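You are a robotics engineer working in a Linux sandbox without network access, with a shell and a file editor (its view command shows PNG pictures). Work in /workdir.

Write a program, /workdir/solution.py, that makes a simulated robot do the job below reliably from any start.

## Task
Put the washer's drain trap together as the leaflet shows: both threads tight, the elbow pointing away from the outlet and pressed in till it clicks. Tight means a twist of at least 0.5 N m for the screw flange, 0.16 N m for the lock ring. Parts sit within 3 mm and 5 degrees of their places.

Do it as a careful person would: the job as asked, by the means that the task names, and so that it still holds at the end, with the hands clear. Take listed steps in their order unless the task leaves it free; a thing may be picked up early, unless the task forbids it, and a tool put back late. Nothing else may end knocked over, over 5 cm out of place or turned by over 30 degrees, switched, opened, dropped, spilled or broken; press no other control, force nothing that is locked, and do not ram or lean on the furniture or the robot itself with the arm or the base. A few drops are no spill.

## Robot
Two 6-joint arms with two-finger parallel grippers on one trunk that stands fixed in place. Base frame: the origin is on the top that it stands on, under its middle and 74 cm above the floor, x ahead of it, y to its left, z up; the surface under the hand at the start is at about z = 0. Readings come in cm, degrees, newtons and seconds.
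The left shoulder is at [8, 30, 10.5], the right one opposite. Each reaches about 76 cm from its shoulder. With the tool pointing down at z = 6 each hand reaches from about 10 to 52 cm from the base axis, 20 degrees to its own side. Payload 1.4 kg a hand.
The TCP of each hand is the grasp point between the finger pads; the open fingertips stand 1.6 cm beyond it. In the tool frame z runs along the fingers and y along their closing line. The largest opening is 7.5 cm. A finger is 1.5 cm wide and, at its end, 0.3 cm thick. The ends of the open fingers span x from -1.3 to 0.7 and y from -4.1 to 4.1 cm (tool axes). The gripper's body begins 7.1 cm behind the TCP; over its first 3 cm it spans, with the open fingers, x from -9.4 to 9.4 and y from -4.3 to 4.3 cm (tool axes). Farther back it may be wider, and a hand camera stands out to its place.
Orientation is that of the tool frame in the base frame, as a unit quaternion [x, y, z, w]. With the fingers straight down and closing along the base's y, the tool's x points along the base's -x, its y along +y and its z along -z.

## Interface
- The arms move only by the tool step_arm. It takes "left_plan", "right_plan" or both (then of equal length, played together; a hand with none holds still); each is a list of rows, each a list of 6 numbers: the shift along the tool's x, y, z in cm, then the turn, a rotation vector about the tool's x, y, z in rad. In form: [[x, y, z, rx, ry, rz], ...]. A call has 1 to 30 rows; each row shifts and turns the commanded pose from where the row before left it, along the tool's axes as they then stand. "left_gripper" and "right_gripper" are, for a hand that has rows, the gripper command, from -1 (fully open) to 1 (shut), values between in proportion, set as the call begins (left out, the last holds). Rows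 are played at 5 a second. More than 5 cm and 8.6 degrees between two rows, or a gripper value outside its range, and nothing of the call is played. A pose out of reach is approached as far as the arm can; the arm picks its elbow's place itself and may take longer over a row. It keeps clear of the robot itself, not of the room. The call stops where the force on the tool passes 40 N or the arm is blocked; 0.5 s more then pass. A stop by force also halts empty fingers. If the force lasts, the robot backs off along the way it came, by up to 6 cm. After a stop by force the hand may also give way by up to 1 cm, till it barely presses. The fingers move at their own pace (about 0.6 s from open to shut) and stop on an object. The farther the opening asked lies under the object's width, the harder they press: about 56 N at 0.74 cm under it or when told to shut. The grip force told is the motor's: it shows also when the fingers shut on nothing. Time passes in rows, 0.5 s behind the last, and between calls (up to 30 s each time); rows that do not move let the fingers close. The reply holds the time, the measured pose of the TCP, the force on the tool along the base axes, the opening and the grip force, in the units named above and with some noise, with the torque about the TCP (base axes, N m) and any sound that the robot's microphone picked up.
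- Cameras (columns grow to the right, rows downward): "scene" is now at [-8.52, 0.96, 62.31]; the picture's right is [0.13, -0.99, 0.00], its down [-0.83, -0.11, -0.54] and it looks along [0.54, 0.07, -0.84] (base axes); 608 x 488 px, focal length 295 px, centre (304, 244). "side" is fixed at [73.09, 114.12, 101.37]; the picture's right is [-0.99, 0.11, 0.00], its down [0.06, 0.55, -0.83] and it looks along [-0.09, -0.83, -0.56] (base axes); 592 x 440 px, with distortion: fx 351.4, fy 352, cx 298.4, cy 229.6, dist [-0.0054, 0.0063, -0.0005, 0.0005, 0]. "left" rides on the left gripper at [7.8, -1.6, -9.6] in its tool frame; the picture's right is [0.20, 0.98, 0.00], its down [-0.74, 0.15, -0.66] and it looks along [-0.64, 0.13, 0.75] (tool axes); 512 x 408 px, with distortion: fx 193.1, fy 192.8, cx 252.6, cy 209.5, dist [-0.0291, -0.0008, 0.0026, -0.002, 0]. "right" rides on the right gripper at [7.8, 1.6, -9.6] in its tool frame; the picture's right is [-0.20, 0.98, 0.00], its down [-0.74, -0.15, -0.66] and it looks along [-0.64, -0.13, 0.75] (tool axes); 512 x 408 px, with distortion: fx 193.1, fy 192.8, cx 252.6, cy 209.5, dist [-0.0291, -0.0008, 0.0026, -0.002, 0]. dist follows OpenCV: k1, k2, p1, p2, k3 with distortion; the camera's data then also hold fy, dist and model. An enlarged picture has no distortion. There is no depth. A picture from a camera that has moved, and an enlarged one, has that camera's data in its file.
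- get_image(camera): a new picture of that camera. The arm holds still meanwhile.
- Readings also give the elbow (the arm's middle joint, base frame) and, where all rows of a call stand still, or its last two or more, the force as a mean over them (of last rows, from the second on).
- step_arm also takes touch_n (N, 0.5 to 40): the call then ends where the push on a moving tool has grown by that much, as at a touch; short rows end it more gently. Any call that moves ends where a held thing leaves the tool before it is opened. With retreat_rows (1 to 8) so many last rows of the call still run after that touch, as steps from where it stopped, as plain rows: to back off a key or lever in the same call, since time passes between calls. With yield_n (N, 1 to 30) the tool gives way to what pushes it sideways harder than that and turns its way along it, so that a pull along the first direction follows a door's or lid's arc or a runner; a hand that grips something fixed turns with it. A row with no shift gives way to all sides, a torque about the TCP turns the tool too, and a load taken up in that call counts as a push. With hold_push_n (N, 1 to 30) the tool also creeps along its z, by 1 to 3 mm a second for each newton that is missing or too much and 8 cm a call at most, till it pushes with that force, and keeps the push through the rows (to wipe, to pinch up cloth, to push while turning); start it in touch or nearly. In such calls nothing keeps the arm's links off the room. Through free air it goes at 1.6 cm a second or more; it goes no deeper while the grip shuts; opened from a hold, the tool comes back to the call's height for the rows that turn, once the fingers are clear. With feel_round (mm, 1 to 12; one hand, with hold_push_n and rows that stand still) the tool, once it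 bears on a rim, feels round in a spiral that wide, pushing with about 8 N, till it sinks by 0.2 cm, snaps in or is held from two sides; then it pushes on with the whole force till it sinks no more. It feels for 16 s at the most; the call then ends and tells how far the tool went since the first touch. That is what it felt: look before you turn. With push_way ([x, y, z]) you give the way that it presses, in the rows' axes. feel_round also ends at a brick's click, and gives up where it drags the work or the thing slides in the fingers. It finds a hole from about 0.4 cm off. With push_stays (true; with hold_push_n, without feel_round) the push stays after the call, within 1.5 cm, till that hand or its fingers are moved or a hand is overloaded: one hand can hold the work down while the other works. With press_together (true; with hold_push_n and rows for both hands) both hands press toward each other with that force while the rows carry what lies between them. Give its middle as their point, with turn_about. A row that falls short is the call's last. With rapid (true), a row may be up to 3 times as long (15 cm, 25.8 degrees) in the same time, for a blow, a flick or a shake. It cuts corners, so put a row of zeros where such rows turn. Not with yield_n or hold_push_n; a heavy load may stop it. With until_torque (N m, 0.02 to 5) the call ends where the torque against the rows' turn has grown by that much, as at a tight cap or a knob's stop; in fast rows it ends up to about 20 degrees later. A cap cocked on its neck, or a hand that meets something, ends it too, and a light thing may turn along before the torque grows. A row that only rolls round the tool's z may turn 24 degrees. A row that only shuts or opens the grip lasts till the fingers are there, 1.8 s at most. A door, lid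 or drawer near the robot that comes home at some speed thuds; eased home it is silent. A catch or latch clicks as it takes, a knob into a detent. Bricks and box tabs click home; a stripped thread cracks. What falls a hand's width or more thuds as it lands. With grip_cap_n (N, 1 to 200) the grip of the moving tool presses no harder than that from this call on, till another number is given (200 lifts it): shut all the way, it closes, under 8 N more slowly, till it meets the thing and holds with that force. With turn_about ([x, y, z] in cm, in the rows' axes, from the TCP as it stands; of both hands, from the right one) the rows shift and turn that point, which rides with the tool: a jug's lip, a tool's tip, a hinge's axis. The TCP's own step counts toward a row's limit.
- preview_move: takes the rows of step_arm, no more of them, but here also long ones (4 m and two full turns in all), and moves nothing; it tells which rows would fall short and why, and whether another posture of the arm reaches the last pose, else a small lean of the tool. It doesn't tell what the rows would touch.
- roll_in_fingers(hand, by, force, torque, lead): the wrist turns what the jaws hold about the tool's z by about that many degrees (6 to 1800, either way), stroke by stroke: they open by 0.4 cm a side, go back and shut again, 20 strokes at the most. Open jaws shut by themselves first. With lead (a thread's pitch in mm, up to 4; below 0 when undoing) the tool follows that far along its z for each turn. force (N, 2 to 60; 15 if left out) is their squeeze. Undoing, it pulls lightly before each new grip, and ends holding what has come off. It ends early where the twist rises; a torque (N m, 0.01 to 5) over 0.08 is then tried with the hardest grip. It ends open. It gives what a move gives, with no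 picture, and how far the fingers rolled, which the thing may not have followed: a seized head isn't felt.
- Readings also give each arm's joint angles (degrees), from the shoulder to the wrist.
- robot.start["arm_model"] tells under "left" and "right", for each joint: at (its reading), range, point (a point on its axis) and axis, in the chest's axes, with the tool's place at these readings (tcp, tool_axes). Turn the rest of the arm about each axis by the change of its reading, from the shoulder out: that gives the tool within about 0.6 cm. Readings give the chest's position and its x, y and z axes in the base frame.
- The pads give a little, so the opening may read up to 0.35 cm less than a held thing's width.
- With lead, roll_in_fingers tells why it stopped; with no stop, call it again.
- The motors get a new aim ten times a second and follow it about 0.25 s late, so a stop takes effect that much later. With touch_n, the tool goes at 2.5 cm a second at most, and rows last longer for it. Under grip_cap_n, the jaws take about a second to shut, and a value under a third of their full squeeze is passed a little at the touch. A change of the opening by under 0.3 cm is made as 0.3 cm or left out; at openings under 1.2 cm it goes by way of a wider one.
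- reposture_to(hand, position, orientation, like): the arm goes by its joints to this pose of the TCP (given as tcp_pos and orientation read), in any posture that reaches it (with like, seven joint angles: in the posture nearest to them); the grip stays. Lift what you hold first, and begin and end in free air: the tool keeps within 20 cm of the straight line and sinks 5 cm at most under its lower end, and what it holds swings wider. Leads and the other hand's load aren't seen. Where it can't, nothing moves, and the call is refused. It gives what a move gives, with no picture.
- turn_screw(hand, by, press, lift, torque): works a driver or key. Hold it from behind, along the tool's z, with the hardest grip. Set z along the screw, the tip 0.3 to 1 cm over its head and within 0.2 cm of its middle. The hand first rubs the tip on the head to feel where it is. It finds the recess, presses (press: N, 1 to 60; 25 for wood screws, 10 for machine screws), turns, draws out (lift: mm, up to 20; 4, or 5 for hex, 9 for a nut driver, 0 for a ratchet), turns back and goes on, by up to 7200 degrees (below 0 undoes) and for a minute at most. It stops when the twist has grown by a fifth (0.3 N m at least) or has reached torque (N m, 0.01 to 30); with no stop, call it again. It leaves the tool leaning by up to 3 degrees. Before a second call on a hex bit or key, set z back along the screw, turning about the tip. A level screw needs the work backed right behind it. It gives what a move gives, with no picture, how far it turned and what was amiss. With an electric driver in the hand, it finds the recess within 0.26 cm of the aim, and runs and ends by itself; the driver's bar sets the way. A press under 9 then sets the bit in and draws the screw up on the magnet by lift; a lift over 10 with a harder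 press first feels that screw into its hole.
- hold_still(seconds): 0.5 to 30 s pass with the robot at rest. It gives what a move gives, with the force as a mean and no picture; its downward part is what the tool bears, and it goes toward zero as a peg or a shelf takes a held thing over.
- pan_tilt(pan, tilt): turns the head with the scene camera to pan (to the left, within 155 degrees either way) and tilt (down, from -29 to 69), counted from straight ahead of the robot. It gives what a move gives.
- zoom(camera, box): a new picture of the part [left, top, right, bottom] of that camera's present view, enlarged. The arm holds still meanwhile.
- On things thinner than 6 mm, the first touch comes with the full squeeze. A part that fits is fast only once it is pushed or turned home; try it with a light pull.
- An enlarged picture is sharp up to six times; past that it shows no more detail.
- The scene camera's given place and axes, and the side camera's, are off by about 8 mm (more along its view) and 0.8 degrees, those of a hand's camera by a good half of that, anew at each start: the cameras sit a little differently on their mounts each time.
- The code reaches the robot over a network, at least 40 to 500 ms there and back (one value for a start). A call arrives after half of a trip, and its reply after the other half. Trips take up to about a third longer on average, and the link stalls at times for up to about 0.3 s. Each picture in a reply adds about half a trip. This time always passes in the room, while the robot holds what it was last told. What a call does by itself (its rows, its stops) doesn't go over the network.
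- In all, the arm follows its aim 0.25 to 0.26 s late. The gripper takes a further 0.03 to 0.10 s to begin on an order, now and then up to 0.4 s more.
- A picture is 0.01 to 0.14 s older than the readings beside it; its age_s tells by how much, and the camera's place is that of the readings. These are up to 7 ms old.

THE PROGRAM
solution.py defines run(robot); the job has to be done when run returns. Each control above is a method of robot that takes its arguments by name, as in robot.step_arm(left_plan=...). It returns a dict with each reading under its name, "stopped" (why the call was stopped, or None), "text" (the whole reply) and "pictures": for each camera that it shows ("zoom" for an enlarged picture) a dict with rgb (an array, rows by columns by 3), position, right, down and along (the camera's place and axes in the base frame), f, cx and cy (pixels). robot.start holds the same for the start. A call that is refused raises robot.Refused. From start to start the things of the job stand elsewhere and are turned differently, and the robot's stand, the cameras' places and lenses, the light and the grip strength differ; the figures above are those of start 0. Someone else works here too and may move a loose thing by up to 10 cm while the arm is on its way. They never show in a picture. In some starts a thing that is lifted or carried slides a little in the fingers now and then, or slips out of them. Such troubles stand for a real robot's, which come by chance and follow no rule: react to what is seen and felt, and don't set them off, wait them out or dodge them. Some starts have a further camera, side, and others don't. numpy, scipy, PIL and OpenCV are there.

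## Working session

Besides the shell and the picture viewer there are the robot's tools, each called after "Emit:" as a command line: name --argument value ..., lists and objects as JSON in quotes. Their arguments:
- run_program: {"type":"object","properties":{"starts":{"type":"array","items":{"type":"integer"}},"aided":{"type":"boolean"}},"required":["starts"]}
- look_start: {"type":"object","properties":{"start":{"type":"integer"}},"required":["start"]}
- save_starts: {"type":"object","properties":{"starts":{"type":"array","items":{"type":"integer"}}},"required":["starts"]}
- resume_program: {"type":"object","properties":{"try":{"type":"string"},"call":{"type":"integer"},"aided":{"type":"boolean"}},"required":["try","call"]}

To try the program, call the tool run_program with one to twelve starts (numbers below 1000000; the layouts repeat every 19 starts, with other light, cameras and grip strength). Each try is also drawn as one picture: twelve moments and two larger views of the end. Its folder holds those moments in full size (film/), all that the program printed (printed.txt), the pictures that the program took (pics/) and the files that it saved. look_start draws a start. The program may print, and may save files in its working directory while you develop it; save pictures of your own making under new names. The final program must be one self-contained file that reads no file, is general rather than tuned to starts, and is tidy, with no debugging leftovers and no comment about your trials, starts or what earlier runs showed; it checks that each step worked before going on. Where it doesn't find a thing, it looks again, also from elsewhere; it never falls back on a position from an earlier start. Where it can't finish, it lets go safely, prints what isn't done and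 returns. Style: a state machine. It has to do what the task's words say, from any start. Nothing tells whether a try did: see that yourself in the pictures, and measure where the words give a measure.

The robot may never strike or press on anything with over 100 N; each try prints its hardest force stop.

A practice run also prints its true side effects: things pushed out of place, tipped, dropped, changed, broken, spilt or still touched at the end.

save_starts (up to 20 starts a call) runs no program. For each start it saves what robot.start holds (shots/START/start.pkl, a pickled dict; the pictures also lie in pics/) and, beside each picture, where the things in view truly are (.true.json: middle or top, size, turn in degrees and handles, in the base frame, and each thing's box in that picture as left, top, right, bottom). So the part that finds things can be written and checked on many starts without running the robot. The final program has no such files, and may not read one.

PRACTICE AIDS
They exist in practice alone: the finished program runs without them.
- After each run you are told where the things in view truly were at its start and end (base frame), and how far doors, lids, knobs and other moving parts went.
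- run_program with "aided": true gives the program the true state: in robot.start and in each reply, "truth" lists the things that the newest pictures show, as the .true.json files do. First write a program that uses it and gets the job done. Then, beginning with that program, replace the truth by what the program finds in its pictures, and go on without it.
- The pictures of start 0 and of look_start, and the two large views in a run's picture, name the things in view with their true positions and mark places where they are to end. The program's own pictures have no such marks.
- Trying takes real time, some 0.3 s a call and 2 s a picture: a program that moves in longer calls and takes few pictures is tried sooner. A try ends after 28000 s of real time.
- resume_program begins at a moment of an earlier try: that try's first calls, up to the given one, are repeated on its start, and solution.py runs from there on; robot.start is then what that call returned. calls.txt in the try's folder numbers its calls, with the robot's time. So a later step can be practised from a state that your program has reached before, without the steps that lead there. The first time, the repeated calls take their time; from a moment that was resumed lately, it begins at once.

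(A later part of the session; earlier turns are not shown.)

```bash
cd /workdir; cat lib/d_things.py lib/e_arm.py
```

```text
from c_vision import *


# ------------------------------------------------------------------------------------------------------------ things
# The station's frame has its origin on the table under the pot's axis and its y along the outlet.

BOARD_TOP = .9
BOARD_X, BOARD_Y = (-15.5, 11.5), (-30., 30.)
ELBOW_PEG = (-12., -5., 2.9)
AWAY = -90 * DEG    # the heading that leads away from the outlet


def post(x, y, radius, top, mark=1.):
    return Placed(Lathe([(0, 0, 0), (radius, 0, 0), (radius, top, mark), (0, top, 0)]), shift(x, y))


def both_sides(a, b):
    return (a, b), (-b, -a)


POT = [Lathe([(0, 2.93, 0), (4.83, 2.93, 1), (4.83, 9.25, 0), (5.7, 9.25, 1), (5.7, 9.8, 1), (4.7, 9.8, .5),
              (4.7, 10.1, 1), (4.43, 10.1, 1), (4.43, 4.6, 0), (3.75, 4.6, 0), (2.97, 3.95, 0), (2.97, 3.5, 0),
              (0, 3.5, 0)]),
       Placed(Lathe([(0, 4.6, 0), (2.4, 4.6, 0), (2.4, 8.6, 1), (0, 8.6, 0)]), pose(turn(0, -90 * DEG), (0, 0, 6.5)))]
STATION = Shape(*POT,
                block(BOARD_X, BOARD_Y, (0, BOARD_TOP), .5),
                block((-6.5, 6.5), (-7.5, 7.5), (0, 2.9), .5),
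                *[block((-6.5, 6.5), ys, (0, 2.8), 1) for ys in both_sides(7.55, 8.7)],
                *[block(xs, (-5, 5), (0, 2.8), 1) for xs in both_sides(6.55, 7.7)],
                *[block((-3, 10), np.add(ys, 21), (0, 2.1), 1) for ys in both_sides(3, 4.1)],
                post(*ELBOW_PEG[:2], 1., ELBOW_PEG[2]), post(6.5, -24.5, 1.58, 2.9))


class Grip:
    """A round stretch that the fingers may take across its axis, the z of `frame`. The fingertips reach `depth` past
    the frame's origin and like to lean by `pitch` from the axis; a wall that is pinched lies `aside` of it."""

    def __init__(self, frame, width, depth, pitch=22, aside=0., step=10):
        self.frame, self.width, self.aside = frame, width, aside
        self.centre = np.array([.07 - .44 * depth, 0, 1.57 - depth])
        headings, pitches = np.meshgrid(np.arange(0, 360, step), pitch + np.arange(-30, 71, 5))
        self.costs = np.abs(pitches.ravel() - pitch) / 10
        self.tools = self.tool(headings.ravel() * DEG, pitches.ravel() * DEG)

    def tool(self, heading, pitch):
        return self.frame @ spin(heading) @ shift(y=self.aside) @ pose(turn(1, np.pi - pitch)) @ pose(p=-self.centre)

    def fits(self, opening):
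        return abs(opening - self.width + .15) < .45


class Part(Shape):
    """A part of the trap. Its frame is upright when it is built in, with the origin under its axis."""

    def __init__(self, name, *solids, rests, grips, force, heights, match=.42, twist=0., **looks):
        super().__init__(*solids, **looks)
        self.name, self.grips, self.force = name, grips, force
        self.entry, self.release, self.seat = heights   # at which it meets the others, is let go, is home
        self.twist = twist                              # N m to which its thread is drawn up
        self.match = match                              # the least score at which it counts as seen
        self.rests = np.array(rests) * DEG              # the tilts at which it lies on a flat top

    def turns(self, rest, step, leans=(0,)):
        """The ways it may lie at one of its rests, `step` apart in heading and leaning on something as told."""
        turns = []
        for lean in np.array(leans) * DEG:
            ways = np.arange(0, 2 * np.pi, 1.05 if self is ELBOW else np.pi if np.sin(rest) > .1 else 9) if lean else [0]
            for R in (rot(lean * turn(2, way)[:, 0]) @ turn(0, rest) for way in ways):
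                same = self is not ELBOW and abs(R[2, 2]) > .999
                turns += list(turn(2, np.arange(0, 2 * np.pi, 9 if same else step)) @ R)
        return turns


CUP = Part('cup',
           Lathe([(0, 0, 0), (2.69, 0, -.6), (2.9, .29, -.6), (2.9, 5.55, -1), (2.85, 5.6, 1), (2.58, 5.6, 1),
                  (2.58, .3, 0), (0, .3, 0)]),
           tint='white', rests=(0, 90, 180), grips=[Grip(shift(z=5.), 5.8, .6)], force=15, heights=(10.1, 3.8, 3.5))
GASKET = Part('gasket',
              Lathe([(4.96, 0, -1), (5.63, 0, -1), (5.7, .07, -1), (5.7, .53, -1), (5.63, .6, -1), (4.96, .6, -1),
                     (4.89, .53, -1), (4.89, .07, -1)]),
              tint='black', plain=True, rests=(0,), force=20, heights=(10.1, 10.05, 9.7),
              grips=[Grip(shift(z=.45), .8, .2, 10, aside) for aside in (5.3, -5.3)])
FLANGE = Part('flange',
              Lathe([(2.01, 0, 0), (4.3, 0, .6), (4.3, 1.25, 0), (5.8, 1.25, 1), (5.8, 1.56, -1), (5.72, 1.64, 1),
                     (2.77, 1.64, 0), (2.77, 3.6, 0), (2.49, 3.6, 0), (2.49, 4.7, -1), (2.39, 4.8, 1), (2.01, 4.8, 1)]),
              tint='cream', match=.33, rests=(0, 180, 136), grips=[Grip(shift(z=3.), 5.5, .6)], force=40,
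              twist=.75, heights=(10.1, 9.5, 9.1))
PIPE = Part('pipe',
            Lathe([(1.62, 0, 0), (1.87, 0, -.6), (1.97, .1, -.6), (1.97, 8.57, 0), (2.4, 8.57, 1), (2.4, 9.34, -1),
                   (2.34, 9.4, 1), (2.04, 9.4, 1), (2.04, 9.06, 0), (1.75, 9.06, -1), (1.62, 8.85, 1)]),
            tint='blue', rests=(0, 87, 180), grips=[Grip(shift(z=9.), 4.8, .45)], force=20, heights=(13.9, 5.6, 5.35))
BASKET = Part('basket',
              Lathe([(0, 0, 0), (1.31, 0, -.4), (1.48, .39, -.4), (1.5, 3.1, 0), (1.91, 3.1, 1), (1.91, 3.46, 1),
                     (1.28, 3.46, 1), (1.28, .3, 0), (0, .3, 0)]),
              block((-.5, .5), (-.5, .5), (.3, 5.3)),
              tint='green', rests=(0, 79, 135), grips=[Grip(shift(z=3.3), 3.85, .35)], force=25,
              heights=(14.6, 12.1, 11.05))
RING = Part('lock ring',
            Lathe([(2.5, 0, 0), (2.97, .08, -.4), (2.97, 1.64, 0), (2.94, 1.64, 0), (2.36, 3.4, 1), (1.95, 3.4, 1),
                   (1.95, 2.4, .5), (2.5, 2.4, 0)]),
            tint='orange', rests=(0, 90, 180), grips=[Grip(shift(z=1.2), 5.9, .5)], force=25,
            twist=.3, heights=(14.75, 13.6, 13.))
BUSH = Part('bush',
            Lathe([(1.48, 0, -.5), (1.71, 0, -.6), (1.81, .1, -.6), (1.81, 1.45, 0), (2.3, 1.45, -1), (2.3, 2.12, -1),
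                   (2.22, 2.2, 1), (1.65, 2.2, -1), (1.48, 2., 1)]),
            tint='black', rests=(0, 71, 180), force=12, heights=(16.4, 15.3, 14.95),
            grips=[Grip(shift(z=1.95), 1., .3, 22, aside) for aside in (1.8, -1.8)])
HOSE_LEG = pose(turn(1, 90 * DEG), (0, 0, 4.46))
ELBOW = Part('elbow',
             Lathe([(1.1, 0, 1), (1.34, 0, -1), (1.44, .1, -1), (1.44, 1.97, 0), (1.78, 1.97, 1), (1.78, 2.47, .7),
                    (1.52, 2.47, 0), (1.52, 3.16, 0), (1.1, 3.16, 0)]),
             Bend((1.3, 0, 3.16), -X, Z, 1.3, 1.52),
             Placed(Lathe([(1.06, 1.3, 0), (1.52, 1.3, 0), (1.52, 3.8, .5), (1.32, 3.82, 0), (1.32, 4.44, 0),
                           (1.42, 4.44, -1), (1.32, 5.25, 0), (1.42, 5.25, -1), (1.27, 6.03, -1), (1.06, 6.03, 1)]),
                    HOSE_LEG),
             tint='grey', match=.3, rests=(0, 97, -97), force=40, heights=(17.15, 15.6, 15.15),
             grips=[Grip(shift(.5, 0, 4.1), 3.1, .9, step=180), Grip(HOSE_LEG @ shift(z=3.), 3.1, .55, 80, step=5)])
PARTS = [CUP, GASKET, FLANGE, PIPE, BASKET, RING, BUSH, ELBOW]


def hand_shape(width):
    """The gripper in the tool's frame. Of the fingers the contour shows; the rest only hides things."""
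    tip = [(.68, 0, 1.57), (.68, .28, 1.57), (-.55, 0, 1.57), (-.55, .28, 1.57)]
    knee = [(.67, .76, -1.08), (.67, .08, -1.08), (-2.9, .76, -1.08), (-2.9, .1, -1.08)]
    root = [(.69, 2.19, -4.57), (.58, .21, -4.57), (-5.29, .24, -3.8), (-5.29, 2.19, -4.57),
            (.69, 2.29, -7.1), (.58, .21, -7.1), (-6.5, 2.19, -7.1), (-6.5, .21, -7.1)]
    pieces = [(tip + knee, [(0, 1), (0, 2), (1, 4), (0, 5), (2, 7), (1, 3)]), (knee + root, [(0, 4), (1, 5), (3, 6)])]
    fingers = [Hull((np.array(corners) + Y * width / 2) * [1, side, 1], lines)
               for corners, lines in pieces for side in (1, -1)]
    return Shape(*fingers, block((-9.4, -.6), (-width / 2 - 2, width / 2 + 2), (-8.4, -5.5)),
                 block((-9.4, 1), (-4.6, 4.6), (-8.4, -6.9)), block((-7.4, -1.4), (-3, 3), (-20, -8)), plain=True)
from d_things import *


# -------------------------------------------------------------------------------------------------------------- arms

WIDEST = 7.5
FRICTION = np.array([.3, .83, .7, .8, .55, .55]) * DEG   # how far each joint trails its command
SAG = np.array([0, 0, .3, 0, 0, 0]) * DEG
STIFFNESS = np.array([80., 80, 80, 10, 10, 10])          # N m for each rad that a command leads its joint
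SUBSETS = np.arange(1, 64)[:, None] >> np.arange(6) & 1  # every choice of joints
PLAY = np.array([.16, .03, .06, .14, .11, .14]) * DEG    # how far each link trails its motor for the gear's play,
FLEX = np.array([.11, .09, .08, .05, .15, .25])          # and what share of the motor's pull it trails besides
# Deviations of an arm's errors: joint zeros, trailing, the base's place and lean, the tool's place and turn.
ERRORS = np.r_[np.array([1, 1, 1, 2, 2, 2.5]) * DEG, [.25] * 6, [.5] * 3, [.45 * DEG] * 3, [.15] * 3, [.3 * DEG] * 3]


class Trouble(Exception):
    """A step did not work out."""


class Chain:
    """An arm's kinematics. Joints: heading, upper arm from upright, elbow, wrist pitch, wrist side, roll."""

    def __init__(self, start, side):
        model, used = start['arm_model'][side], [0, 1, 3, 4, 5, 6]
        chest = pose(np.array(start['chest axes']).T, start['chest position'])
        points = apply(chest, np.array(model['point'])[used])
        axes = unit(np.array(model['axis'])[used] @ chest[:3, :3].T)
        tool = chest @ pose(Rotation.from_matrix(np.array(model['tool_axes']).T).as_matrix(), model['tcp'])
        wrist = points[5] + axes[5] * ((points[4] - points[5]) @ axes[5])
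        self.wrist, self.base = apply(inv(tool), wrist), np.r_[points[0, :2], points[1, 2]]
        self.shoulder = norm(points[1, :2] - points[0, :2])
        self.lengths = norm(np.diff([points[1], points[2], points[3], wrist], axis=0))
        q = self.joints(tool)
        sense = np.sign((self.frames(q)[2] * axes).sum(1))
        travel = (np.array(model['range']) - np.array(model['at'])[:, None])[used] * DEG
        self.limits = np.sort(q[:, None] + sense[:, None] * travel, 1)

    def frames(self, q):
        """The tool's pose; the shoulder, elbow and both wrist points; the joints' axes."""
        H, lean = turn(2, q[..., 0]), np.cumsum(q[..., 1:4], -1)[..., None]
        out = H[..., None, :, 0]
        links = self.lengths[:, None] * (np.sin(lean) * out + np.cos(lean) * Z)
        points = self.base + np.cumsum(np.concatenate([self.shoulder * out, links], -2), -2)
        forearm = H @ turn(1, lean[..., 2, 0])
        R = forearm @ turn(0, q[..., 4]) @ turn(2, q[..., 5])
        axes = np.stack([H[..., 2], H[..., 1], H[..., 1], H[..., 1], forearm[..., 0], R[..., 2]], -2)
        return pose(R, points[..., 3, :] - R @ self.wrist), points, axes

    def tool(self, q):
        return self.frames(q)[0]

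    def joints(self, T):
        """The joint angles for tool poses; NaN where out of reach."""
        wrist = apply(T, self.wrist) - self.base
        heading = heading_of(wrist)
        M = turn(2, -heading) @ T[..., :3, :3]
        pitch = (np.arctan2(M[..., 0, 2], M[..., 2, 2]) + 1) % (2 * np.pi) - 1
        upper, fore, last = self.lengths
        r, z = norm(wrist[..., :2]) - self.shoulder - last * np.sin(pitch), wrist[..., 2] - last * np.cos(pitch)
        cos = (r * r + z * z - upper ** 2 - fore ** 2) / (2 * upper * fore)
        elbow = np.arccos(np.where(np.abs(cos) < 1, cos, np.nan))
        lean = np.arctan2(r, z) - np.arctan2(fore * np.sin(elbow), upper + fore * cos)
        return np.stack([heading, lean, elbow, pitch - lean - elbow, np.arcsin(np.clip(-M[..., 1, 2], -1, 1)),
                         np.arctan2(M[..., 1, 0], M[..., 1, 1])], -1)

    def margin(self, q):
        """The least angle left to a joint's end."""
        return np.nan_to_num(np.minimum(q - self.limits[:, 0], self.limits[:, 1] - q).min(-1), nan=-9.)


def hand_balls(width, camera):
    """Balls (x, y, z, radius) that cover a hand, in the tool's frame."""
    balls = []
    for z, thick in ((1.42, .3), (.7, .42), (-.1, .58), (-1., .78), (-2., 1.15), (-3.2, 1.65), (-4.7, 2.2)):
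        edge = -.55 - .89 * (1.57 - z) + thick / 2
        for x in np.linspace(.7 - thick / 2, edge, 2 + int((.7 - edge) / (thick + .9))):
            balls += [(x, side * (width + thick) / 2, z, thick / 2) for side in (1, -1)]
    for x in np.linspace(-.4, -8.4, 4):
        balls += [(x, side * (width / 2 + 1.1), -6.5, 1.4) for side in (1, -1)]
        balls += [(x, y, -7.7, 1.4) for y in (-3.2, 0, 3.2)]
    balls += [(-4.4, 0, z, 3.4) for z in (-10.5, -13.5, -16.5)] + [(-8.3, 0, -9.5, 2.)]
    balls += [(8.5, camera[1], -10.4, 2.), (5.2, .8 * camera[1], -11.3, 1.1), (2., .5 * camera[1], -12., 1.1)]
    return np.array(balls)


class Arm:
    """One arm. Its poses are true ones in the station's frame, as far as its errors are known."""

    def __init__(self, robot, side):
        self.robot, self.side, self.chain = robot, side, Chain(robot.start, side)
        self.lens = robot.start['pictures'][side]
        self.command = self.read(robot.start)
        self.reply, self.q, self.play = robot.start, self.chain.joints(self.command), np.zeros(6)
        self.given_mount = self.mount = inv(self.command) @ camera_pose(self.lens)
        self.stand, self.errors = np.eye(4), np.zeros(len(ERRORS))
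        self.opening, self.cast = WIDEST, np.zeros(2)
        self.load, self.hold = None, None       # the part in the hand and its pose in the tool's frame
        self.bias = np.zeros(6)                 # what the joints have fallen short by when coming down on a pose
        self.unsure = False                     # the robot has changed its command by itself
        self.clicked = False

    def read(self, reply):
        return pose(Rotation.from_quat(reply[self.side + '_orientation']).as_matrix(), reply[self.side + '_tcp_pos'])

    @property
    def width(self):
        return self.reply[self.side + '_gripper_width']

    @property
    def tool(self):
        return self.tool_at(self.q, self.trail)

    @property
    def base(self):
        return apply(self.stand, self.chain.base)

    def true_frames(self):
        """What goes before and after the nominal chain."""
        base = pose(p=self.chain.base)
        return self.stand @ base @ from_twist(self.errors[12:18]) @ inv(base), from_twist(self.errors[18:])

    @property
    def trail(self):
        return PLAY * self.play + FLEX * self.pull

    def lag(self, trail):
        return self.errors[:6] - (1 + self.errors[6:12]) * trail

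    def tool_at(self, q, trail=0.):
        before, after = self.true_frames()
        return before @ self.chain.tool(q + self.lag(trail)) @ after

    def joints_for(self, T, trail=0.):
        before, after = self.true_frames()
        return self.chain.joints(inv(before) @ T @ inv(after)) - self.lag(trail)

    def balls(self, q, width=None):
        """Centres and radii of balls round the hand and the links; the upper arm's are the last five."""
        hand = hand_balls(self.width if width is None else width, self.mount[:3, 3])
        points = self.chain.frames(q + self.lag(0.))[1]
        links = [points[..., k, None, :] + t[:, None] * (points[..., k + 1, None, :] - points[..., k, None, :])
                 for k, t in ((2, np.array([.4, .8])), (1, np.linspace(.2, 1, 5)), (0, np.linspace(0, 1, 5)))]
        links = apply(self.true_frames()[0], np.concatenate(links, -2))
        return (np.concatenate([apply(self.tool_at(q), hand[:, :3]), links], -2),
                np.r_[hand[:, 3], 3.8, 3.8, np.full(10, 4.6)])

    def note(self, reading):
        q = self.chain.joints(reading)
        self.play, self.q = np.clip(self.play + (q - self.q) / PLAY, -1, 1), q

    def send(self, commands, opening=None, **options):
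        """Plays commanded poses as rows. Returns why the robot stopped early, or None."""
        if opening is not None:
            self.opening = opening
            options[self.side + '_gripper'] = float(np.clip(1 - 2 * opening / WIDEST, -1, 1))
        pieces = []
        for a, b in zip([self.command, *commands], commands):
            step = twist_to(a, b, a[:3, 3])
            pieces.append(between(a, b, int(max(norm(step[:3]) / 4.5, norm(step[3:]) / .145)) + 1, np.zeros(3)))
        commands = np.concatenate(pieces)
        for first in range(0, len(commands), 30):
            poses = np.concatenate([[self.command], commands[first:first + 30]])
            rows = twist_to(np.eye(4), inv(poses[:-1]) @ poses[1:], np.zeros(3))
            self.reply = self.robot.step_arm(**{self.side + '_plan': rows.round(5).tolist()}, **options)
            self.note(self.read(self.reply))
            self.command, text = poses[-1], self.reply['text']
            self.clicked |= bool(re.search(r'heard:.*(snap|click)', text))
            if self.reply['stopped'] or 'commanded pose is now' in text:
                self.command, self.unsure = self.read(self.reply), True
                return self.reply['stopped']
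            self.unsure |= 'out of reach' in text
        return None

    def resync(self):
        """Has the robot aim at the pose it stands in, so that its command is known again."""
        self.command, self.unsure = self.read(self.reply), False
        position, orientation, like = [self.reply[self.side + name] for name in ('_tcp_pos', '_orientation', '_joint angles')]
        with suppress(self.robot.Refused):
            self.reply = self.robot.reposture_to(hand=self.side, position=position, orientation=orientation, like=like)
            self.note(self.read(self.reply))

    @property
    def friction(self):
        """How far the joints trail their command; the shoulder's share grows with the hand's distance."""
        reach = norm(apply(self.chain.tool(self.q), -10 * Z)[:2] - self.chain.base[:2]) - self.chain.shoulder
        return FRICTION * [1, max(reach / 30, .3), 1, 1, 1, 1]

    @property
    def pull(self):
        """How far the joints' commands lead them."""
        return np.nan_to_num(self.chain.joints(self.command) - self.q + SAG)

    def aims(self, q):
        return self.chain.tool(np.clip(q - SAG, *(self.chain.limits + [.3 * DEG, -.3 * DEG]).T))

    def follow(self, path, touching=False, **options):
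        """Moves through joint angles, leading each joint by what its friction takes."""
        friction, leads = self.friction, [self.pull]
        for step in np.diff([self.q, *path], axis=0):
            leads.append(np.clip(leads[-1] + 8 * step, -friction, friction))
        stopped = self.send(self.aims(path + leads[1:]), **options)
        self.unsure |= not touching and (np.abs(self.q - path[-1]) > friction + 2 * DEG).any()
        return stopped

    def swing(self, goal, pace=3.):
        """Moves straight in joint space, by `pace` a row at most."""
        fine = self.chain.tool(np.linspace(self.q, goal, 21))
        steps = twist_to(np.eye(4), inv(fine[:-1]) @ fine[1:], np.zeros(3))
        count = int(20 * max(norm(steps[:, :3]).max() / pace, norm(steps[:, 3:]).max() / (pace * 2.3 * DEG))) + 1
        return self.follow(np.linspace(self.q, goal, count + 1)[1:])

    def trace(self, poses, **options):
        """Moves the tool through poses."""
        most = PLAY + FLEX * self.friction
        trail = np.clip(self.trail + self.joints_for(poses[-1], self.trail) - self.q, -most, most)
        path = self.joints_for(poses, trail)
        if self.chain.margin(path).min() < -1 * DEG:
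            raise Trouble('the %s arm cannot reach' % self.side)
        return self.follow(path, **options)

    def glide(self, goal, pace=1., pivot=np.zeros(3), **options):
        """Moves the tool straight to a pose, by `pace` a row at most."""
        twist = twist_to(self.tool, goal, self.tool[:3, 3])
        count = int(max(norm(twist[:3]) / pace, norm(twist[3:]) / (min(pace, 2) * 3.5 * DEG))) + 1
        return self.trace(between(self.tool, goal, count, pivot), **options)

    def settle(self, goal, point=np.zeros(3), within=.08, height=.12, tries=8):
        """Brings a point of the tool that near its goal. Each step moves few joints, best those already pulling."""
        weights = 1 / np.array([.05, .05, .75 * height, DEG, DEG, 2 * DEG])
        stuck = np.zeros(6)
        for _ in range(tries):
            about, pull, friction = apply(self.tool, point), self.pull, self.friction
            miss = twist_to(self.tool, goal, about)
            if norm(miss[:2]) < within and abs(miss[2]) < height and norm(miss[3:5]) < 1.5 * DEG:
                break
            rates = twist_to(self.tool, self.tool_at(self.q + 1e-3 * np.eye(6), self.trail), about) / 1e-3
            J = rates * weights * SUBSETS[..., None]
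            steps = np.linalg.solve(J @ J.transpose(0, 2, 1) + np.eye(6) / DEG ** 2, J @ (miss * weights)[:, None])[..., 0]
            costs = norm((steps @ rates - miss) * weights) ** 2 + norm(steps / DEG) ** 2
            step = steps[(costs + (SUBSETS * np.where(steps * pull > 0, .5, 1.5)).sum(1)).argmin()]
            way = np.sign(step)
            more = np.maximum(.8 * np.abs(step), .25 * friction * stuck)
            lead, before = way * (np.clip(pull * way, .55 * friction, friction + 1.5 * DEG) + more), self.q
            self.send(self.aims(self.q + np.where(way != 0, lead, .5 * pull))[None])
            stuck = (way != 0) & (np.abs(self.q - before) < .03 * DEG)

    def dip(self, goal):
        """Comes down on a pose with each joint from the same side every time, and learns what that misses by."""
        q = self.joints_for(goal)
        side = self.joints_for(shift(z=1.2) @ goal) - q
        if self.chain.margin(np.array([q, q + side])).min() < 0:
            raise Trouble('the %s arm cannot reach' % self.side)
        side = np.where(side < -.15 * DEG, -1, 1) * np.maximum(np.abs(side), .8 * DEG)
        aim = self.joints_for(goal, -np.sign(side) * (PLAY + FLEX * self.friction)) + self.bias
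        stopped = self.follow(aim + np.array([1, 1, .66, .33, 0])[:, None] * side)
        self.bias = np.clip(self.bias + .7 * (self.joints_for(goal, self.trail) - self.q), -2 * DEG, 2 * DEG)
        return stopped

    def leads(self, q, point, force):
        """How far the commands have to lead the joints for a point of the tool to press straight down."""
        tool, points, axes = self.chain.frames(q)
        levers = apply(tool, point)[..., None, :] - points[..., [0, 0, 1, 2, 3, 3], :]
        return -np.cross(axes, levers)[..., 2] / 100 * force / STIFFNESS

    def bear(self, point, force):
        """Presses straight down with a point of the tool, and leaves the hand where it is."""
        lead = self.leads(self.q, point, force)
        return self.send(np.array([self.aims(self.q + lead + np.clip(lead, -self.friction, self.friction))] * 3))

    def lean(self, motion):
        """Moves the command alone, by a motion in the station's frame, and so changes how the tool presses."""
        frame = self.read(self.reply) @ inv(self.tool)
        return self.send(np.array([frame @ motion @ inv(frame) @ self.command] * 3))

    def relax(self):
        """Takes the motors' pull off the joints, so that the hand stays put when it lets go."""
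        self.send(self.aims(self.q + np.clip(self.pull, -.4 * self.friction, .4 * self.friction))[None])

    def grip(self, opening, force=None):
        """Opens or shuts the fingers and waits for them."""
        options = {} if force is None else {'grip_cap_n': force}
        self.send(np.array([self.command] * (1 if opening else 4)), opening, **options)
```

```bash
cd /workdir; cat lib/c_vision.py; cat harness.py; cat show.sh; cat solution.py
```

```text
from b_solids import *


# ------------------------------------------------------------------------------------------------------------ vision

def above(value, width):
    return .5 + .5 * np.tanh(value / width)


# How well a pixel suits each colour, from log(red / green), log(blue / green) and its brightness among the rest.
TINTS = {
    'blue': lambda r, b, light: above(b - r - .55, .25),
    'green': lambda r, b, light: above(-r - b - .4, .2) * above(-r - .1, .15) * above(-b - .05, .15),
    'orange': lambda r, b, light: above(r - .36, .12) * above(-b - .68, .22),
    'grey': lambda r, b, light: above(b - r + .22, .14) * above(.55 - b + r, .2) * above(r + b + .3, .15)
    * above(light - .35, .15),
    'white': lambda r, b, light: above(b - r + .28, .13) * above(.4 - b + r, .2) * above(r + b + .3, .15)
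    * above(light - .7, .3),
    'cream': lambda r, b, light: above(b - r + .42, .13) * above(.05 - b + r, .13) * above(r + .15, .1)
    * above(light - .8, .3),
    'black': lambda r, b, light: above(.55 - light, .2) * above(b - r + .55, .25),
}


def camera_pose(picture):
    axes = np.array([picture['right'], picture['down'], picture['along']]).T
    return pose(Rotation.from_matrix(axes).as_matrix(), picture['position'])


class View:
    """An undistorted picture, the pose it was taken from, how sure that pose is and what stood in the way."""

    def __init__(self, picture, camera, slack, blockers, cast):
        self.image = cv2.GaussianBlur(np.asarray(picture['rgb'], np.float32), (0, 0), .9)
        self.f, self.middle = picture['f'], np.array([picture['cx'], picture['cy']]) - .5
        self.size = np.array(self.image.shape[1::-1])
        self.camera, self.slack, self.blockers, self.cast = camera, slack, blockers, cast
        self.tints, self.maps = {}, {}

    def project(self, points):
        local = apply(inv(self.camera), points)
        return local[..., :2] / np.maximum(local[..., 2:], 1e-3) * self.f + self.middle

    def depth(self, points):
        return (points - self.camera[:3, 3]) @ self.camera[:3, 2]

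    def shows(self, points, but=None):
        """Which points lie in the picture with nothing in front of them, the shape `but` aside."""
        pixels = self.project(points)
        seen = ((pixels > 3) & (pixels < self.size - 4)).all(1) & (self.depth(points) > 2)
        for shape, T in self.blockers:
            if shape is not but and seen.any():
                back = inv(T)
                seen[seen] = shape.hits(apply(back, self.camera[:3, 3]), apply(back, points[seen])) > 1
        return seen

    def chroma(self):
        log = np.log(self.image + 12)
        return log[..., ::2] - log[..., 1:2]

    def likeness(self, tint):
        if tint not in self.tints:
            red, blue = np.moveaxis(self.chroma() - self.cast, 2, 0)
            light = self.image.mean(2) + 8
            self.tints[tint] = TINTS[tint](red, blue, light / np.percentile(light, 60)).astype(np.float32)
        return self.tints[tint]

    def edge_maps(self, scale):
        """Agreement of a shrunk picture with an edge in each of twelve directions."""
        if scale not in self.maps:
            small = cv2.resize(self.image, None, fx=scale, fy=scale, interpolation=cv2.INTER_AREA)
            gx, gy = cv2.Sobel(small, -1, 1, 0, scale=1 / 8), cv2.Sobel(small, -1, 0, 1, scale=1 / 8)
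            xx, yy, xy = [g.mean(2) * 125 / (small.mean(2) + 25) for g in (gx * gx, gy * gy, gx * gy)]
            angle = np.arange(12)[:, None, None] * np.pi / 6
            maps = ((xx - yy) * np.cos(angle) + 2 * xy * np.sin(angle)) / (xx + yy + 36)
            self.maps[scale] = np.maximum(maps, .3 * maps).astype(np.float32)
        return self.maps[scale]


def sample(image, pixels):
    pixels = np.clip(pixels, -1e4, 1e4).astype(np.float32)
    return cv2.remap(image, pixels[..., 0], pixels[..., 1], cv2.INTER_LINEAR, borderMode=cv2.BORDER_REPLICATE)


class Outline:
    """The edges of a shape that a view should show. On the contour the pixel normals point outward."""

    def __init__(self, view, shape, T):
        eye = apply(inv(T), view.camera[:3, 3])
        points, tangents, normals, weights = shape.edges(eye)
        lifted = points + .03 * normals
        keep = weights > 0
        keep[keep] = shape.hits(eye, lifted[keep]) > 1
        in_all = weights[keep].sum()
        keep[keep] = view.shows(apply(T, lifted[keep]), but=shape)
        self.share = weights[keep].sum() / max(in_all, 1e-9)
        points, tangents, weights = points[keep], tangents[keep], weights[keep]
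        pixels = view.project(apply(T, points))
        along = (view.project(apply(T, points + .01 * tangents)) - pixels) * 100
        normals, side = unit(along)[:, ::-1] * [1, -1], np.zeros(len(points))
        if shape.tint or shape.plain:
            aside = .06 * normals @ view.camera[:3, :2].T @ T[:3, :3]
            side = 1. * np.isfinite(shape.hits(eye, points - aside)) - np.isfinite(shape.hits(eye, points + aside))
        used = (side != 0) | (not shape.plain)
        self.index = np.flatnonzero(keep)[used]
        self.points, self.pixels, self.contour = points[used], pixels[used], side[used] != 0
        self.normals = (normals * np.where(side < 0, -1, 1)[:, None])[used]
        self.lengths = (weights * norm(along))[used]
        self.weights = np.minimum(self.lengths, 8) / 8

    def peaks(self, view, tint, reach):
        """Offsets along the normals, and strengths, of the four clearest edges near each point."""
        steps = np.arange(-reach - 3, reach + 4.)
        across = self.pixels[:, None] + steps[:, None] * self.normals[:, None]
        along = self.normals[:, None, ::-1] * [-1.5, 1.5]
        colour = sum(sample(view.image, across + k * along) for k in (-1, 0, 1))[:, 1:-1] / 3
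        slope = np.sqrt(((colour[:, 2:] - colour[:, :-2]) ** 2).mean(2) * 31 / (colour[:, 1:-1].mean(2) + 25))
        a, b, c = slope[:, :-2], slope[:, 1:-1], slope[:, 2:]
        offsets = steps[3:-3] + np.clip(.5 * (a - c) / np.minimum(a - 2 * b + c, -1e-6), -1, 1)
        strengths = np.where((b > a) & (b >= c), b * b / (b * b + 20), 0)
        if tint:
            like = sample(view.likeness(tint), across)
            inner, outer = like[:, :-6], like[:, 6:]
            strengths *= np.where(self.contour[:, None], (.4 + .6 * inner) * (1 - .35 * outer),
                                  .4 + .6 * np.maximum(inner, outer))
        best = np.argsort(-strengths, 1)[:, :4]
        return np.take_along_axis(offsets, best, 1), np.take_along_axis(strengths, best, 1)

    def pull(self, view, T, peaks, width, pivot):
        """Normal equations for a twist of the shape onto the edges within about `width` pixels, and the match."""
        points = apply(T, self.points)
        pixels = view.project(points)
        misses = peaks[0] - ((pixels - self.pixels) * self.normals).sum(1)[:, None]
        trust = peaks[1] * np.exp(-.5 * (misses / width) ** 2)
        miss, trust = misses[np.arange(len(trust)), trust.argmax(1)], trust.max(1) * self.weights
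        slope = np.c_[self.normals * view.f, -(self.normals * (pixels - view.middle)).sum(1)]
        slope = slope @ view.camera[:3, :3].T / view.depth(points)[:, None]
        J = np.c_[slope, np.cross(points - pivot, slope)]
        weighted = J.T * trust / (2 * width) ** 2
        return weighted @ J, weighted @ miss, trust.sum()


def slide(view, shape, T, reach, grain):
    """The best match of a shape moved across the view by up to `reach`, in steps of about `grain`: score, pose."""
    outline = Outline(view, shape, T)
    if len(outline.points) < 12:
        return -1., T
    per_cm = view.f / view.depth(apply(T, shape.centre))
    scale = 1 / max(1, round(per_cm * grain))
    span = max(1, int(reach * per_cm * scale))
    layers, pixels = view.edge_maps(scale), outline.pixels
    layer = (heading_of(outline.normals) / np.pi * 12).round().astype(int) % 12
    weights = outline.lengths / outline.lengths.sum()
    if shape.tint and outline.contour.any():
        like = cv2.resize(view.likeness(shape.tint), layers.shape[:0:-1], interpolation=cv2.INTER_AREA)
        rim, out = pixels[outline.contour], outline.normals[outline.contour] * 1.5 / scale
        share = .4 * weights[outline.contour] / weights[outline.contour].sum()
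        layers, pixels = np.concatenate([layers, like[None]]), np.concatenate([pixels, rim - out, rim + out])
        layer, weights = np.r_[layer, np.full(2 * len(rim), 12)], np.r_[weights, share, -share]
    u, v = np.clip((pixels + .5) * scale, 0, np.array(layers.shape[:0:-1]) - 1).astype(int).T
    windows = sliding_window_view(np.pad(layers, ((0, 0), (span, span), (span, span))), (2 * span + 1,) * 2, (1, 2))
    scores = np.tensordot(weights.astype(np.float32), windows[layer, v, u], 1)
    step = (np.array(np.unravel_index(scores.argmax(), scores.shape))[::-1] - span) / scale / per_cm
    return float(scores.max()), pose(p=view.camera[:3, :2] @ step) @ T


@dataclass
class Fit:
    pose: np.ndarray
    score: float            # how well the edges match, 0 to 1, in the views that show the shape
    share: float            # how much of the outline the best view shows
    evidence: float         # the length of matched edges, less a toll on all that should show
    information: np.ndarray


def fit(views, shapes, guess, doubt, starts=None, coarse=.15, pivot=None):
    """Fits one pose to the edges in all views. The guess has covariance `doubt`; each view may differ by its slack."""
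    shapes = shapes if isinstance(shapes, list) else [shapes] * len(views)
    pivot = shapes[0].centre if pivot is None else pivot
    poses = [guess] + (list(starts) if starts else [guess] * len(views))
    for stage in (1., .6, .35, 0.):
        widths = [max(1.2, 3 * stage, max(stage * coarse, .025) * view.f / max(view.depth(apply(guess, pivot)), 5))
                  for view in views]
        outlines = [Outline(*each) for each in zip(views, shapes, poses[1:])]
        usable = [k for k, outline in enumerate(outlines) if len(outline.points) >= 12]
        if not usable:
            return Fit(guess, 0., 0., -np.inf, np.zeros((6, 6)))
        peaks = {k: outlines[k].peaks(views[k], shapes[k].tint, int(2.5 * widths[k] + 1)) for k in usable}
        for _ in range(4):
            about = apply(poses[0], pivot)
            A, b = np.zeros((len(poses), 6, len(poses), 6)), np.zeros((len(poses), 6))
            A[0, :, 0] = inv(doubt)
            b[0] = inv(doubt) @ twist_to(poses[0], guess, about)
            information, matched = np.zeros((6, 6)), 0.
            for k, view in enumerate(views, 1):
                tie = inv(view.slack)
                A[0, :, 0] += tie
                A[k, :, k], A[0, :, k], A[k, :, 0] = tie, -tie, -tie
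                b[k] = tie @ twist_to(poses[k], poses[0], about)
                b[0] -= b[k]
                if k - 1 in usable:
                    H, g, trust = outlines[k - 1].pull(view, poses[k], peaks[k - 1], widths[k - 1], about)
                    A[k, :, k] += H
                    b[k] += g
                    information, matched = information + H, matched + trust
            steps = np.linalg.solve(A.reshape(b.size, -1), b.ravel()).reshape(-1, 6)
            poses = [nudge(T, step, about) for T, step in zip(poses, steps)]
    due = sum(outlines[k].weights.sum() for k in usable)
    return Fit(poses[0], matched / due, max(outline.share for outline in outlines), matched - .25 * due, information)


def locate(views, shape, guesses, doubt, reach, grain=.12, broods=0, pivot=None):
    """Slides guesses over the views, tries random variations of the best ones, then fits those that match most."""
    def tried(guess, starts, reach):
        scores, starts = zip(*[slide(view, shape, T, reach, grain) for view, T in zip(views, starts)])
        return sum(scores), guess, starts

    pivot = shape.centre if pivot is None else pivot
    random = np.random.default_rng(0)
    best = sorted((tried(guess, [guess] * len(views), reach) for guess in guesses), key=lambda each: -each[0])[:4]
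    for size in np.geomspace(1, .3, broods):
        for _, guess, starts in (best * 20)[:20]:
            twist = size * random.multivariate_normal(np.zeros(6), doubt)
            starts = [nudge(T, twist, apply(T, pivot)) for T in starts]
            best.append(tried(guess, starts, min(reach, .5 + norm(twist[:3]) + 5 * norm(twist[3:]))))
        best = sorted(best, key=lambda each: -each[0])[:4]
    fits = [fit(views, shape, guess, doubt, starts, 1.3 * grain, pivot) for _, guess, starts in best[:3]]
    return max(fits, key=lambda found: found.evidence)
"dev harness: logs, checkpoints"
import os; os.environ['OMP_NUM_THREADS']='1'
import sys,pickle,time,json,traceback,re; sys.path[:0]=['/workdir/lib','/workdir']
import h_job,g_hands,f_scene,e_arm,c_vision
from h_job import *
import rec,dev
np.set_printoptions(suppress=True,linewidth=200,precision=2)
OUT=[None]; CTX={}
def say(*a): print(*a,file=OUT[0] or sys.stdout,flush=True)
def ps(T): return '(%.2f %.2f %.2f t%.1f@%.0f y%.0f)'%(*T[:3,3],tilt_of(T)/DEG,heading_of(T[:3,2])/DEG,heading_of(levelled(T)[:,0])/DEG)
def calls(): 
    r=CTX.get('robot'); return CTX.get('base',0)+r.i if r else 0
def truth(part):
    r=CTX.get('robot'); t=getattr(r,'__dict__',{}).get('truth',{})
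    if rec.TRUE[part.name] not in t or 'trap board' not in t: return ''
    B=np.array(t['trap board']['centre'])*[1,1,0]+[2,0,0]; x=t[rec.TRUE[part.name]]
    return 'TRUE %s t%s y%s'%(np.array(x['centre'])-B,x['tilt'],x['yaw'])
_send=Arm.send
def send(self,commands,opening=None,**o):
    r=_send(self,commands,opening,**o); R=self.reply; s=self.side
    CTX.setdefault('data',[]).append((s,self.q.copy(),self.pull.copy(),np.r_[R[s+'_wrist_force'],R[s+'_torque']],len(commands),self.chain))
    extra=[l for l in R['text'].split('\n') if not re.match(r'(t:|left_|right_|chest|head|left joints|right joints|truth|stops so far)',l)]
    if CTX.get('verbose',1): say('  #%d %s n%d %s%s tool%s w%.2f g%.0f F%s M%s %s'%(calls(),s[0],len(commands),'' if opening is None else 'open%.1f '%opening,o or '',ps(self.tool),self.width,R[s+'_grasp_force'],np.array(R[s+'_wrist_force']),np.array(R[s+'_torque']),' | '.join(extra)[:400]))
    return r
Arm.send=send
_locate=c_vision.locate
def locate(views,shape,guesses,*a,**k):
    t=time.process_time(); f=_locate(views,shape,guesses,*a,**k); nm=getattr(shape,'name','station')
    say('  #%d fit %s v%d s%.2f e%.0f sh%.2f %s c%s from%s %s'%(calls(),nm,len(views),f.score,f.evidence,f.share,ps(f.pose),apply(f.pose,shape.centre) if nm!='station' else '',ps(guesses[0]),truth(shape) if nm!='station' else ''))
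    if CTX.get('draw',1) and (nm!='station' or CTX.get('draw')==2):
        os.makedirs('dbg',exist_ok=True); CTX['n']=CTX.get('n',0)+1
        for j,v in enumerate(views): cv2.imwrite('dbg/%04d_%03d_%s_%d.jpg'%(calls(),CTX['n'],nm.replace(' ',''),j),dev.draw(v,[(shape,f.pose)]))
    return f
for m in (f_scene,g_hands,h_job): m.locate=locate
def _print(*a):
    say('PRINT',*a); __builtins__['print'](*a) if isinstance(__builtins__,dict) else __builtins__.print(*a)
    if sys.exc_info()[0]: say('   at',' < '.join('%s:%d'%(f.name,f.lineno) for f in traceback.extract_tb(sys.exc_info()[2])[:0:-1]))
h_job.print=_print
def begin(robot,ck=None):
    OUT[0]=open('out.txt','w'); robot=rec.Rec(robot); CTX.update(robot=robot,base=0)
    if ck is None: J=Job(robot); return J,J.start
    keep=robot.start; robot.start=pickle.load(open('/workdir/shots/0/start.pkl','rb')); J=Job(robot); robot.start=keep
    x=rec.load(ck,robot); CTX['base'],K=x[:2]
    for a,b in zip(K.arms,J.arms): a.__dict__={**b.__dict__,**a.__dict__}
    if 'ready' not in K.__dict__: J.ready=True
    J.__dict__.update({k:v for k,v in K.__dict__.items() if v is not None})
    if len(x)==2: return J,J.pick
    robot.truth.update(x[3])
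    if J.grasp is not None: J.grasp.grip=min((g for p in PARTS for g in p.grips),key=lambda g:abs(g.width-J.grasp.grip.width)+norm(g.centre-J.grasp.grip.centre)+abs(g.aside-J.grasp.grip.aside))
    return J,getattr(J,x[2])
def mark(J,state):
    r=CTX['robot']; name=J.part.name.replace(' ','') if len(J.built)<8 else 'end'
    say('== #%d %s %s cpu%.0f wall%.0f t%.0f'%(calls(),name,state.__name__,time.process_time(),time.time()-T0,max(a.reply['t'] for a in J.arms)))
    rec.dump((calls(),J,state.__name__,r.truth),'ck_%04d_%s_%s.pkl'%(calls(),name,state.__name__),r)
T0=time.time()
def drive(J,state,until=lambda J,s:False):
    try:
        while state:
            mark(J,state)
            if until(J,state): break
            state=J.step(state)
    except Exception: say(traceback.format_exc()); print('CRASH')
    return state
def report(J):
    r=CTX['robot']; t=r.truth
    if 'trap board' not in t: return
    B=np.array(t['trap board']['centre'])*[1,1,0]+[2,0,0]
    say('REPORT','; '.join(p.name+(' --' if p not in J.poses else ' %.2f t%d/%d'%(norm(apply(J.poses[p],p.centre)+B-t[rec.TRUE[p.name]]['centre']),tilt_of(J.poses[p])/DEG,t[rec.TRUE[p.name]]['tilt'])) for p in PARTS),'cpu%.0f'%time.process_time())
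def end(): CTX['robot'].save(); pickle.dump(CTX.get('data'),open('data.pkl','wb'))
#!/bin/bash
# show.sh RUN [from] : condensed log (drops single settle steps and station fits)
grep -v 'fit station' runs/$1/out.txt | awk -v f=${2:-0} '{n=$0; sub(/^[^#]*#/,"",n); n+=0; if (n>=f || n==0) print}' | awk '{ if ($0 ~ / n1  tool/ && $0 !~ /\] [a-z]/) {c++; last=$0} else { if (c) print last " (x" c ")"; c=0; print } }' | cut -c1-${3:-210}
import sys; sys.path.insert(0,'/workdir')
from harness import *
def run(robot):
    J,s=begin(robot)
    drive(J,s)
    report(J)
    end()
```

```bash
cd /workdir; for s in 1 3 5 8 12 15; do echo "--- $s"; grep -E '^(==|PRINT|   at|Trace|[A-Za-z]*Error)' runs/036_start$s/out.txt | awk '/^==/{printf "%s:%s.%s ",$2,$3,$4; next} {print ""; print}' | cut -c1-600 | head -60; done
```

```text
--- 1
#0:cup.start #10:cup.get_bearings #75:cup.pick #91:cup.carry #98:cup.align #101:cup.insert #110:cup.let_go #112:cup.withdraw #113:cup.check #115:cup.next_part #115:gasket.pick #134:gasket.carry #143:gasket.align #148:gasket.insert #151:gasket.let_go #153:gasket.withdraw #154:gasket.check #156:gasket.next_part #156:flange.pick #171:flange.carry #178:flange.align #183:flange.insert #186:flange.let_go #188:flange.withdraw #189:flange.check #191:flange.reach_round #196:flange.screw #202:flange.screw #210:flange.screw #219:flange.screw #229:flange.screw #238:flange.screw #242:flange.tighten #250:fl
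PRINT Setback: the pipe caught on its way in.
#301:pipe.align #304:pipe.insert 
PRINT Setback: the pipe caught on its way in.
#317:pipe.align #323:pipe.insert 
PRINT Setback: the pipe caught on its way in.
#336:pipe.align #340:pipe.insert 
PRINT Setback: the pipe caught on its way in.
#353:pipe.align #365:pipe.insert 
PRINT Setback: the pipe caught on its way in.
#378:pipe.set_down 
Traceback (most recent call last):

ValueError: a cannot be empty unless no samples are taken
--- 3
#0:cup.start #10:cup.get_bearings #94:cup.pick #114:cup.carry #120:cup.align #123:cup.insert #132:cup.let_go #134:cup.withdraw #135:cup.check #137:cup.next_part #137:gasket.pick #150:gasket.carry #157:gasket.align #161:gasket.insert 
PRINT Setback: the gasket caught on its way in.
#168:gasket.align #184:gasket.insert 
PRINT Setback: the gasket caught on its way in.
#191:gasket.align #203:gasket.insert 
PRINT Setback: the gasket caught on its way in.
#210:gasket.align #217:gasket.insert 
PRINT Setback: the gasket caught on its way in.
#224:gasket.align #236:gasket.insert 
PRINT Setback: the gasket caught on its way in.
#243:gasket.set_down 
Traceback (most recent call last):

ValueError: a cannot be empty unless no samples are taken
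--- 5
#0:cup.start #10:cup.get_bearings #73:cup.pick #86:cup.carry 
PRINT Setback: the cup is not in the fingers.

   at feel:266 < carry:113
#89:cup.recover #92:cup.carry 
PRINT Setback: the cup is not seen in the fingers.

   at gauge:124 < carry:115
#97:cup.recover #100:cup.carry #105:cup.align #108:cup.insert 
PRINT Setback: the cup is not seen in the fingers.

   at gauge:124 < insert:151
#111:cup.recover #114:cup.set_down #121:cup.find_again #127:cup.pick #142:cup.carry #148:cup.align #151:cup.insert #160:cup.let_go #162:cup.withdraw #163:cup.check #165:cup.next_part #165:gasket.pick #185:gasket.carry #191:gasket.align #195:gasket.insert 
PRINT Setback: the gasket caught on its way in.
#202:gasket.align #214:gasket.insert 
PRINT Setback: the gasket caught on its way in.
#221:gasket.align #227:gasket.insert #230:gasket.let_go #232:gasket.withdraw #233:gasket.check #235:gasket.nudge_gasket #247:gasket.check #250:gasket.next_part #250:flange.pick #266:flange.carry #271:flange.align #294:flange.insert #297:flange.let_go #299:flange.withdraw #300:flange.check #302:flange.reach_round #307:flange.screw #317:flange.screw #326:flange.screw #336:flange.screw #343:flange.screw #350:flange.screw #354:flange.tighten #362:flange.withdraw #363:flange.check #366:flange.next_part #366:pipe.pick #380:pipe.carry #387:pipe.align #392:pipe.insert 
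PRINT Setback: the pipe caught on its way in.
#405:pipe.align #417:pipe.insert 
PRINT Setback: the pipe caught on its way in.
#430:pipe.align #454:pipe.insert 
PRINT Setback: the pipe caught on its way in.
#467:pipe.align #474:pipe.insert 
PRINT Setback: the pipe caught on its way in.
#487:pipe.align #500:pipe.insert 
PRINT Setback: the pipe caught on its way in.
#513:pipe.set_down #521:pipe.find_again #526:pipe.pick #541:pipe.carry #548:pipe.align #552:pipe.insert 
PRINT Setback: the pipe is not seen in the fingers.

   at gauge:124 < insert:151
#555:pipe.recover #558:pipe.carry #563:pipe.align 
PRINT Setback: the pipe is not seen in the fingers.

   at gauge:124 < align:138
#566:pipe.recover #569:pipe.carry 
PRINT Setback: the pipe is not seen in the fingers.

   at gauge:124 < carry:115
#576:pipe.recover #579:pipe.set_down #587:pipe.find_again #593:pipe.pick #614:pipe.carry #621:pipe.align 
PRINT Setback: the pipe is not seen in the fingers.

   at gauge:124 < align:138
#624:pipe.recover #627:pipe.carry #632:pipe.align 
PRINT Setback: the pipe is not seen in the fingers.

   at gauge:124 < align:138
#641:pipe.recover #644:pipe.carry 
PRINT Setback: the pipe is not seen in the fingers.

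   at gauge:124 < carry:115
#650:pipe.recover #653:pipe.set_down #660:pipe.find_again #666:pipe.pick #688:pipe.carry #694:pipe.align 
PRINT Setback: the pipe is not seen in the fingers.

   at gauge:124 < align:138
#703:pipe.recover #706:pipe.carry #713:pipe.align #722:pipe.insert 
PRINT Setback: the pipe is not seen in the fingers.

   at gauge:124 < insert:151
#725:pipe.give_up #736:pipe.finish 
PRINT Not done: not built in: pipe, basket, lock ring, bush, elbow.
--- 8
#0:cup.start #10:cup.get_bearings #94:cup.pick #113:cup.carry #120:cup.align #126:cup.insert #135:cup.let_go #137:cup.withdraw #138:cup.check #140:cup.next_part #140:gasket.pick #155:gasket.carry #161:gasket.align #164:gasket.insert 
PRINT Setback: the gasket caught on its way in.
#171:gasket.align #182:gasket.insert 
PRINT Setback: the gasket caught on its way in.
#189:gasket.align #198:gasket.insert #201:gasket.let_go #203:gasket.withdraw #204:gasket.check #206:gasket.nudge_gasket #215:gasket.check #218:gasket.next_part #218:flange.pick #234:flange.carry #239:flange.align #250:flange.insert #256:flange.let_go #258:flange.withdraw #259:flange.check #261:flange.reach_round #266:flange.screw #274:flange.screw #283:flange.screw #292:flange.screw #301:flange.screw #307:flange.screw #310:flange.tighten #319:flange.withdraw #320:flange.check #324:flange.next_part #324:pipe.pick #339:pipe.carry #345:pipe.align #355:pipe.insert 
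PRINT Setback: the pipe caught on its way in.
#368:pipe.align #379:pipe.insert 
PRINT Setback: the pipe caught on its way in.
#392:pipe.align #396:pipe.insert 
PRINT Setback: the pipe caught on its way in.
#409:pipe.align #422:pipe.insert 
PRINT Setback: the pipe caught on its way in.
#435:pipe.align #443:pipe.insert 
PRINT Setback: the pipe caught on its way in.
#456:pipe.set_down #463:pipe.find_again 
PRINT Setback: NaN is not a number from 0 to 512.

   at _answer:53 < call:67 < g:13 < snap:178 < find_again:77
#469:pipe.recover #471:pipe.find_again #484:pipe.pick #502:pipe.carry 
PRINT Setback: the pipe is not seen in the fingers.

   at gauge:124 < carry:115
#507:pipe.recover #510:pipe.carry 
PRINT Setback: the pipe is not seen in the fingers.

   at gauge:124 < carry:115
#514:pipe.recover #517:pipe.carry 
PRINT Setback: the pipe is not seen in the fingers.

   at gauge:124 < carry:115
#521:pipe.recover #524:pipe.set_down #530:pipe.find_again #536:pipe.pick #547:pipe.carry 
PRINT Setback: the pipe is not seen in the fingers.

   at gauge:124 < carry:115
#553:pipe.recover #556:pipe.carry 
PRINT Setback: the pipe is not seen in the fingers.

   at gauge:124 < carry:115
#560:pipe.recover #563:pipe.carry 
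PRINT Setback: the pipe is not seen in the fingers.

   at gauge:124 < carry:115
#567:pipe.recover #570:pipe.set_down #576:pipe.find_again #581:pipe.pick #599:pipe.carry 
PRINT Setback: the pipe is not seen in the fingers.

   at gauge:124 < carry:115
#605:pipe.give_up #614:pipe.finish 
PRINT Not done: not built in: pipe, basket, lock ring, bush, elbow.
--- 12
#0:cup.start #10:cup.get_bearings 
PRINT Setback: NaN is not a number from 0 to 512.

   at _answer:53 < call:67 < g:13 < snap:178 < survey:313 < get_bearings:65
#103:cup.get_bearings 
PRINT Setback: the left camera does not make out the pot.

   at learn:297 < get_bearings:64
#171:cup.get_bearings 
PRINT Setback: the left camera does not make out the pot.

   at learn:297 < get_bearings:64
#242:cup.get_bearings 
PRINT Setback: the left camera does not make out the pot.

   at learn:297 < get_bearings:64
#311:cup.give_up #314:cup.finish 
PRINT Not done: not built in: cup, gasket, flange, pipe, basket, lock ring, bush, elbow.
--- 15
#0:cup.start #10:cup.get_bearings #71:cup.pick #87:cup.carry 
PRINT Setback: the cup is not seen in the fingers.

   at gauge:124 < carry:115
#93:cup.recover #96:cup.carry #101:cup.align 
PRINT Setback: the cup is not seen in the fingers.

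   at gauge:124 < align:138
#104:cup.recover #107:cup.carry #112:cup.align #115:cup.insert #124:cup.let_go #126:cup.withdraw #127:cup.check #129:cup.next_part #129:gasket.pick #144:gasket.carry #151:gasket.align #177:gasket.insert 
PRINT Setback: the gasket caught on its way in.
#184:gasket.align #202:gasket.insert 
PRINT Setback: the gasket caught on its way in.
#209:gasket.align 
PRINT Setback: the gasket could not be lined up.

   at align:141
#235:gasket.recover #238:gasket.carry #243:gasket.align #252:gasket.insert 
PRINT Setback: the gasket caught on its way in.
#259:gasket.align #264:gasket.insert 
PRINT Setback: the gasket caught on its way in.
#271:gasket.align #278:gasket.insert 
PRINT Setback: the gasket caught on its way in.
#285:gasket.set_down 
PRINT Setback: no place to set the gasket down.

   at berth:168 < set_down:361
#285:gasket.recover #288:gasket.carry #293:gasket.align #303:gasket.insert 
PRINT Setback: the gasket caught on its way in.
#310:gasket.align #321:gasket.insert 
PRINT Setback: the gasket caught on its way in.
#328:gasket.align #336:gasket.insert 
PRINT Setback: the gasket caught on its way in.
#343:gasket.align #368:gasket.insert 
PRINT Setback: the gasket caught on its way in.
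#375:gasket.align #381:gasket.insert 
PRINT Setback: the gasket caught on its way in.
#388:gasket.set_down 
PRINT Setback: no place to set the gasket down.

   at berth:168 < set_down:361
#388:gasket.give_up #391:gasket.finish 
PRINT Not done: not built in: gasket, flange, pipe, basket, lock ring, bush, elbow.
```

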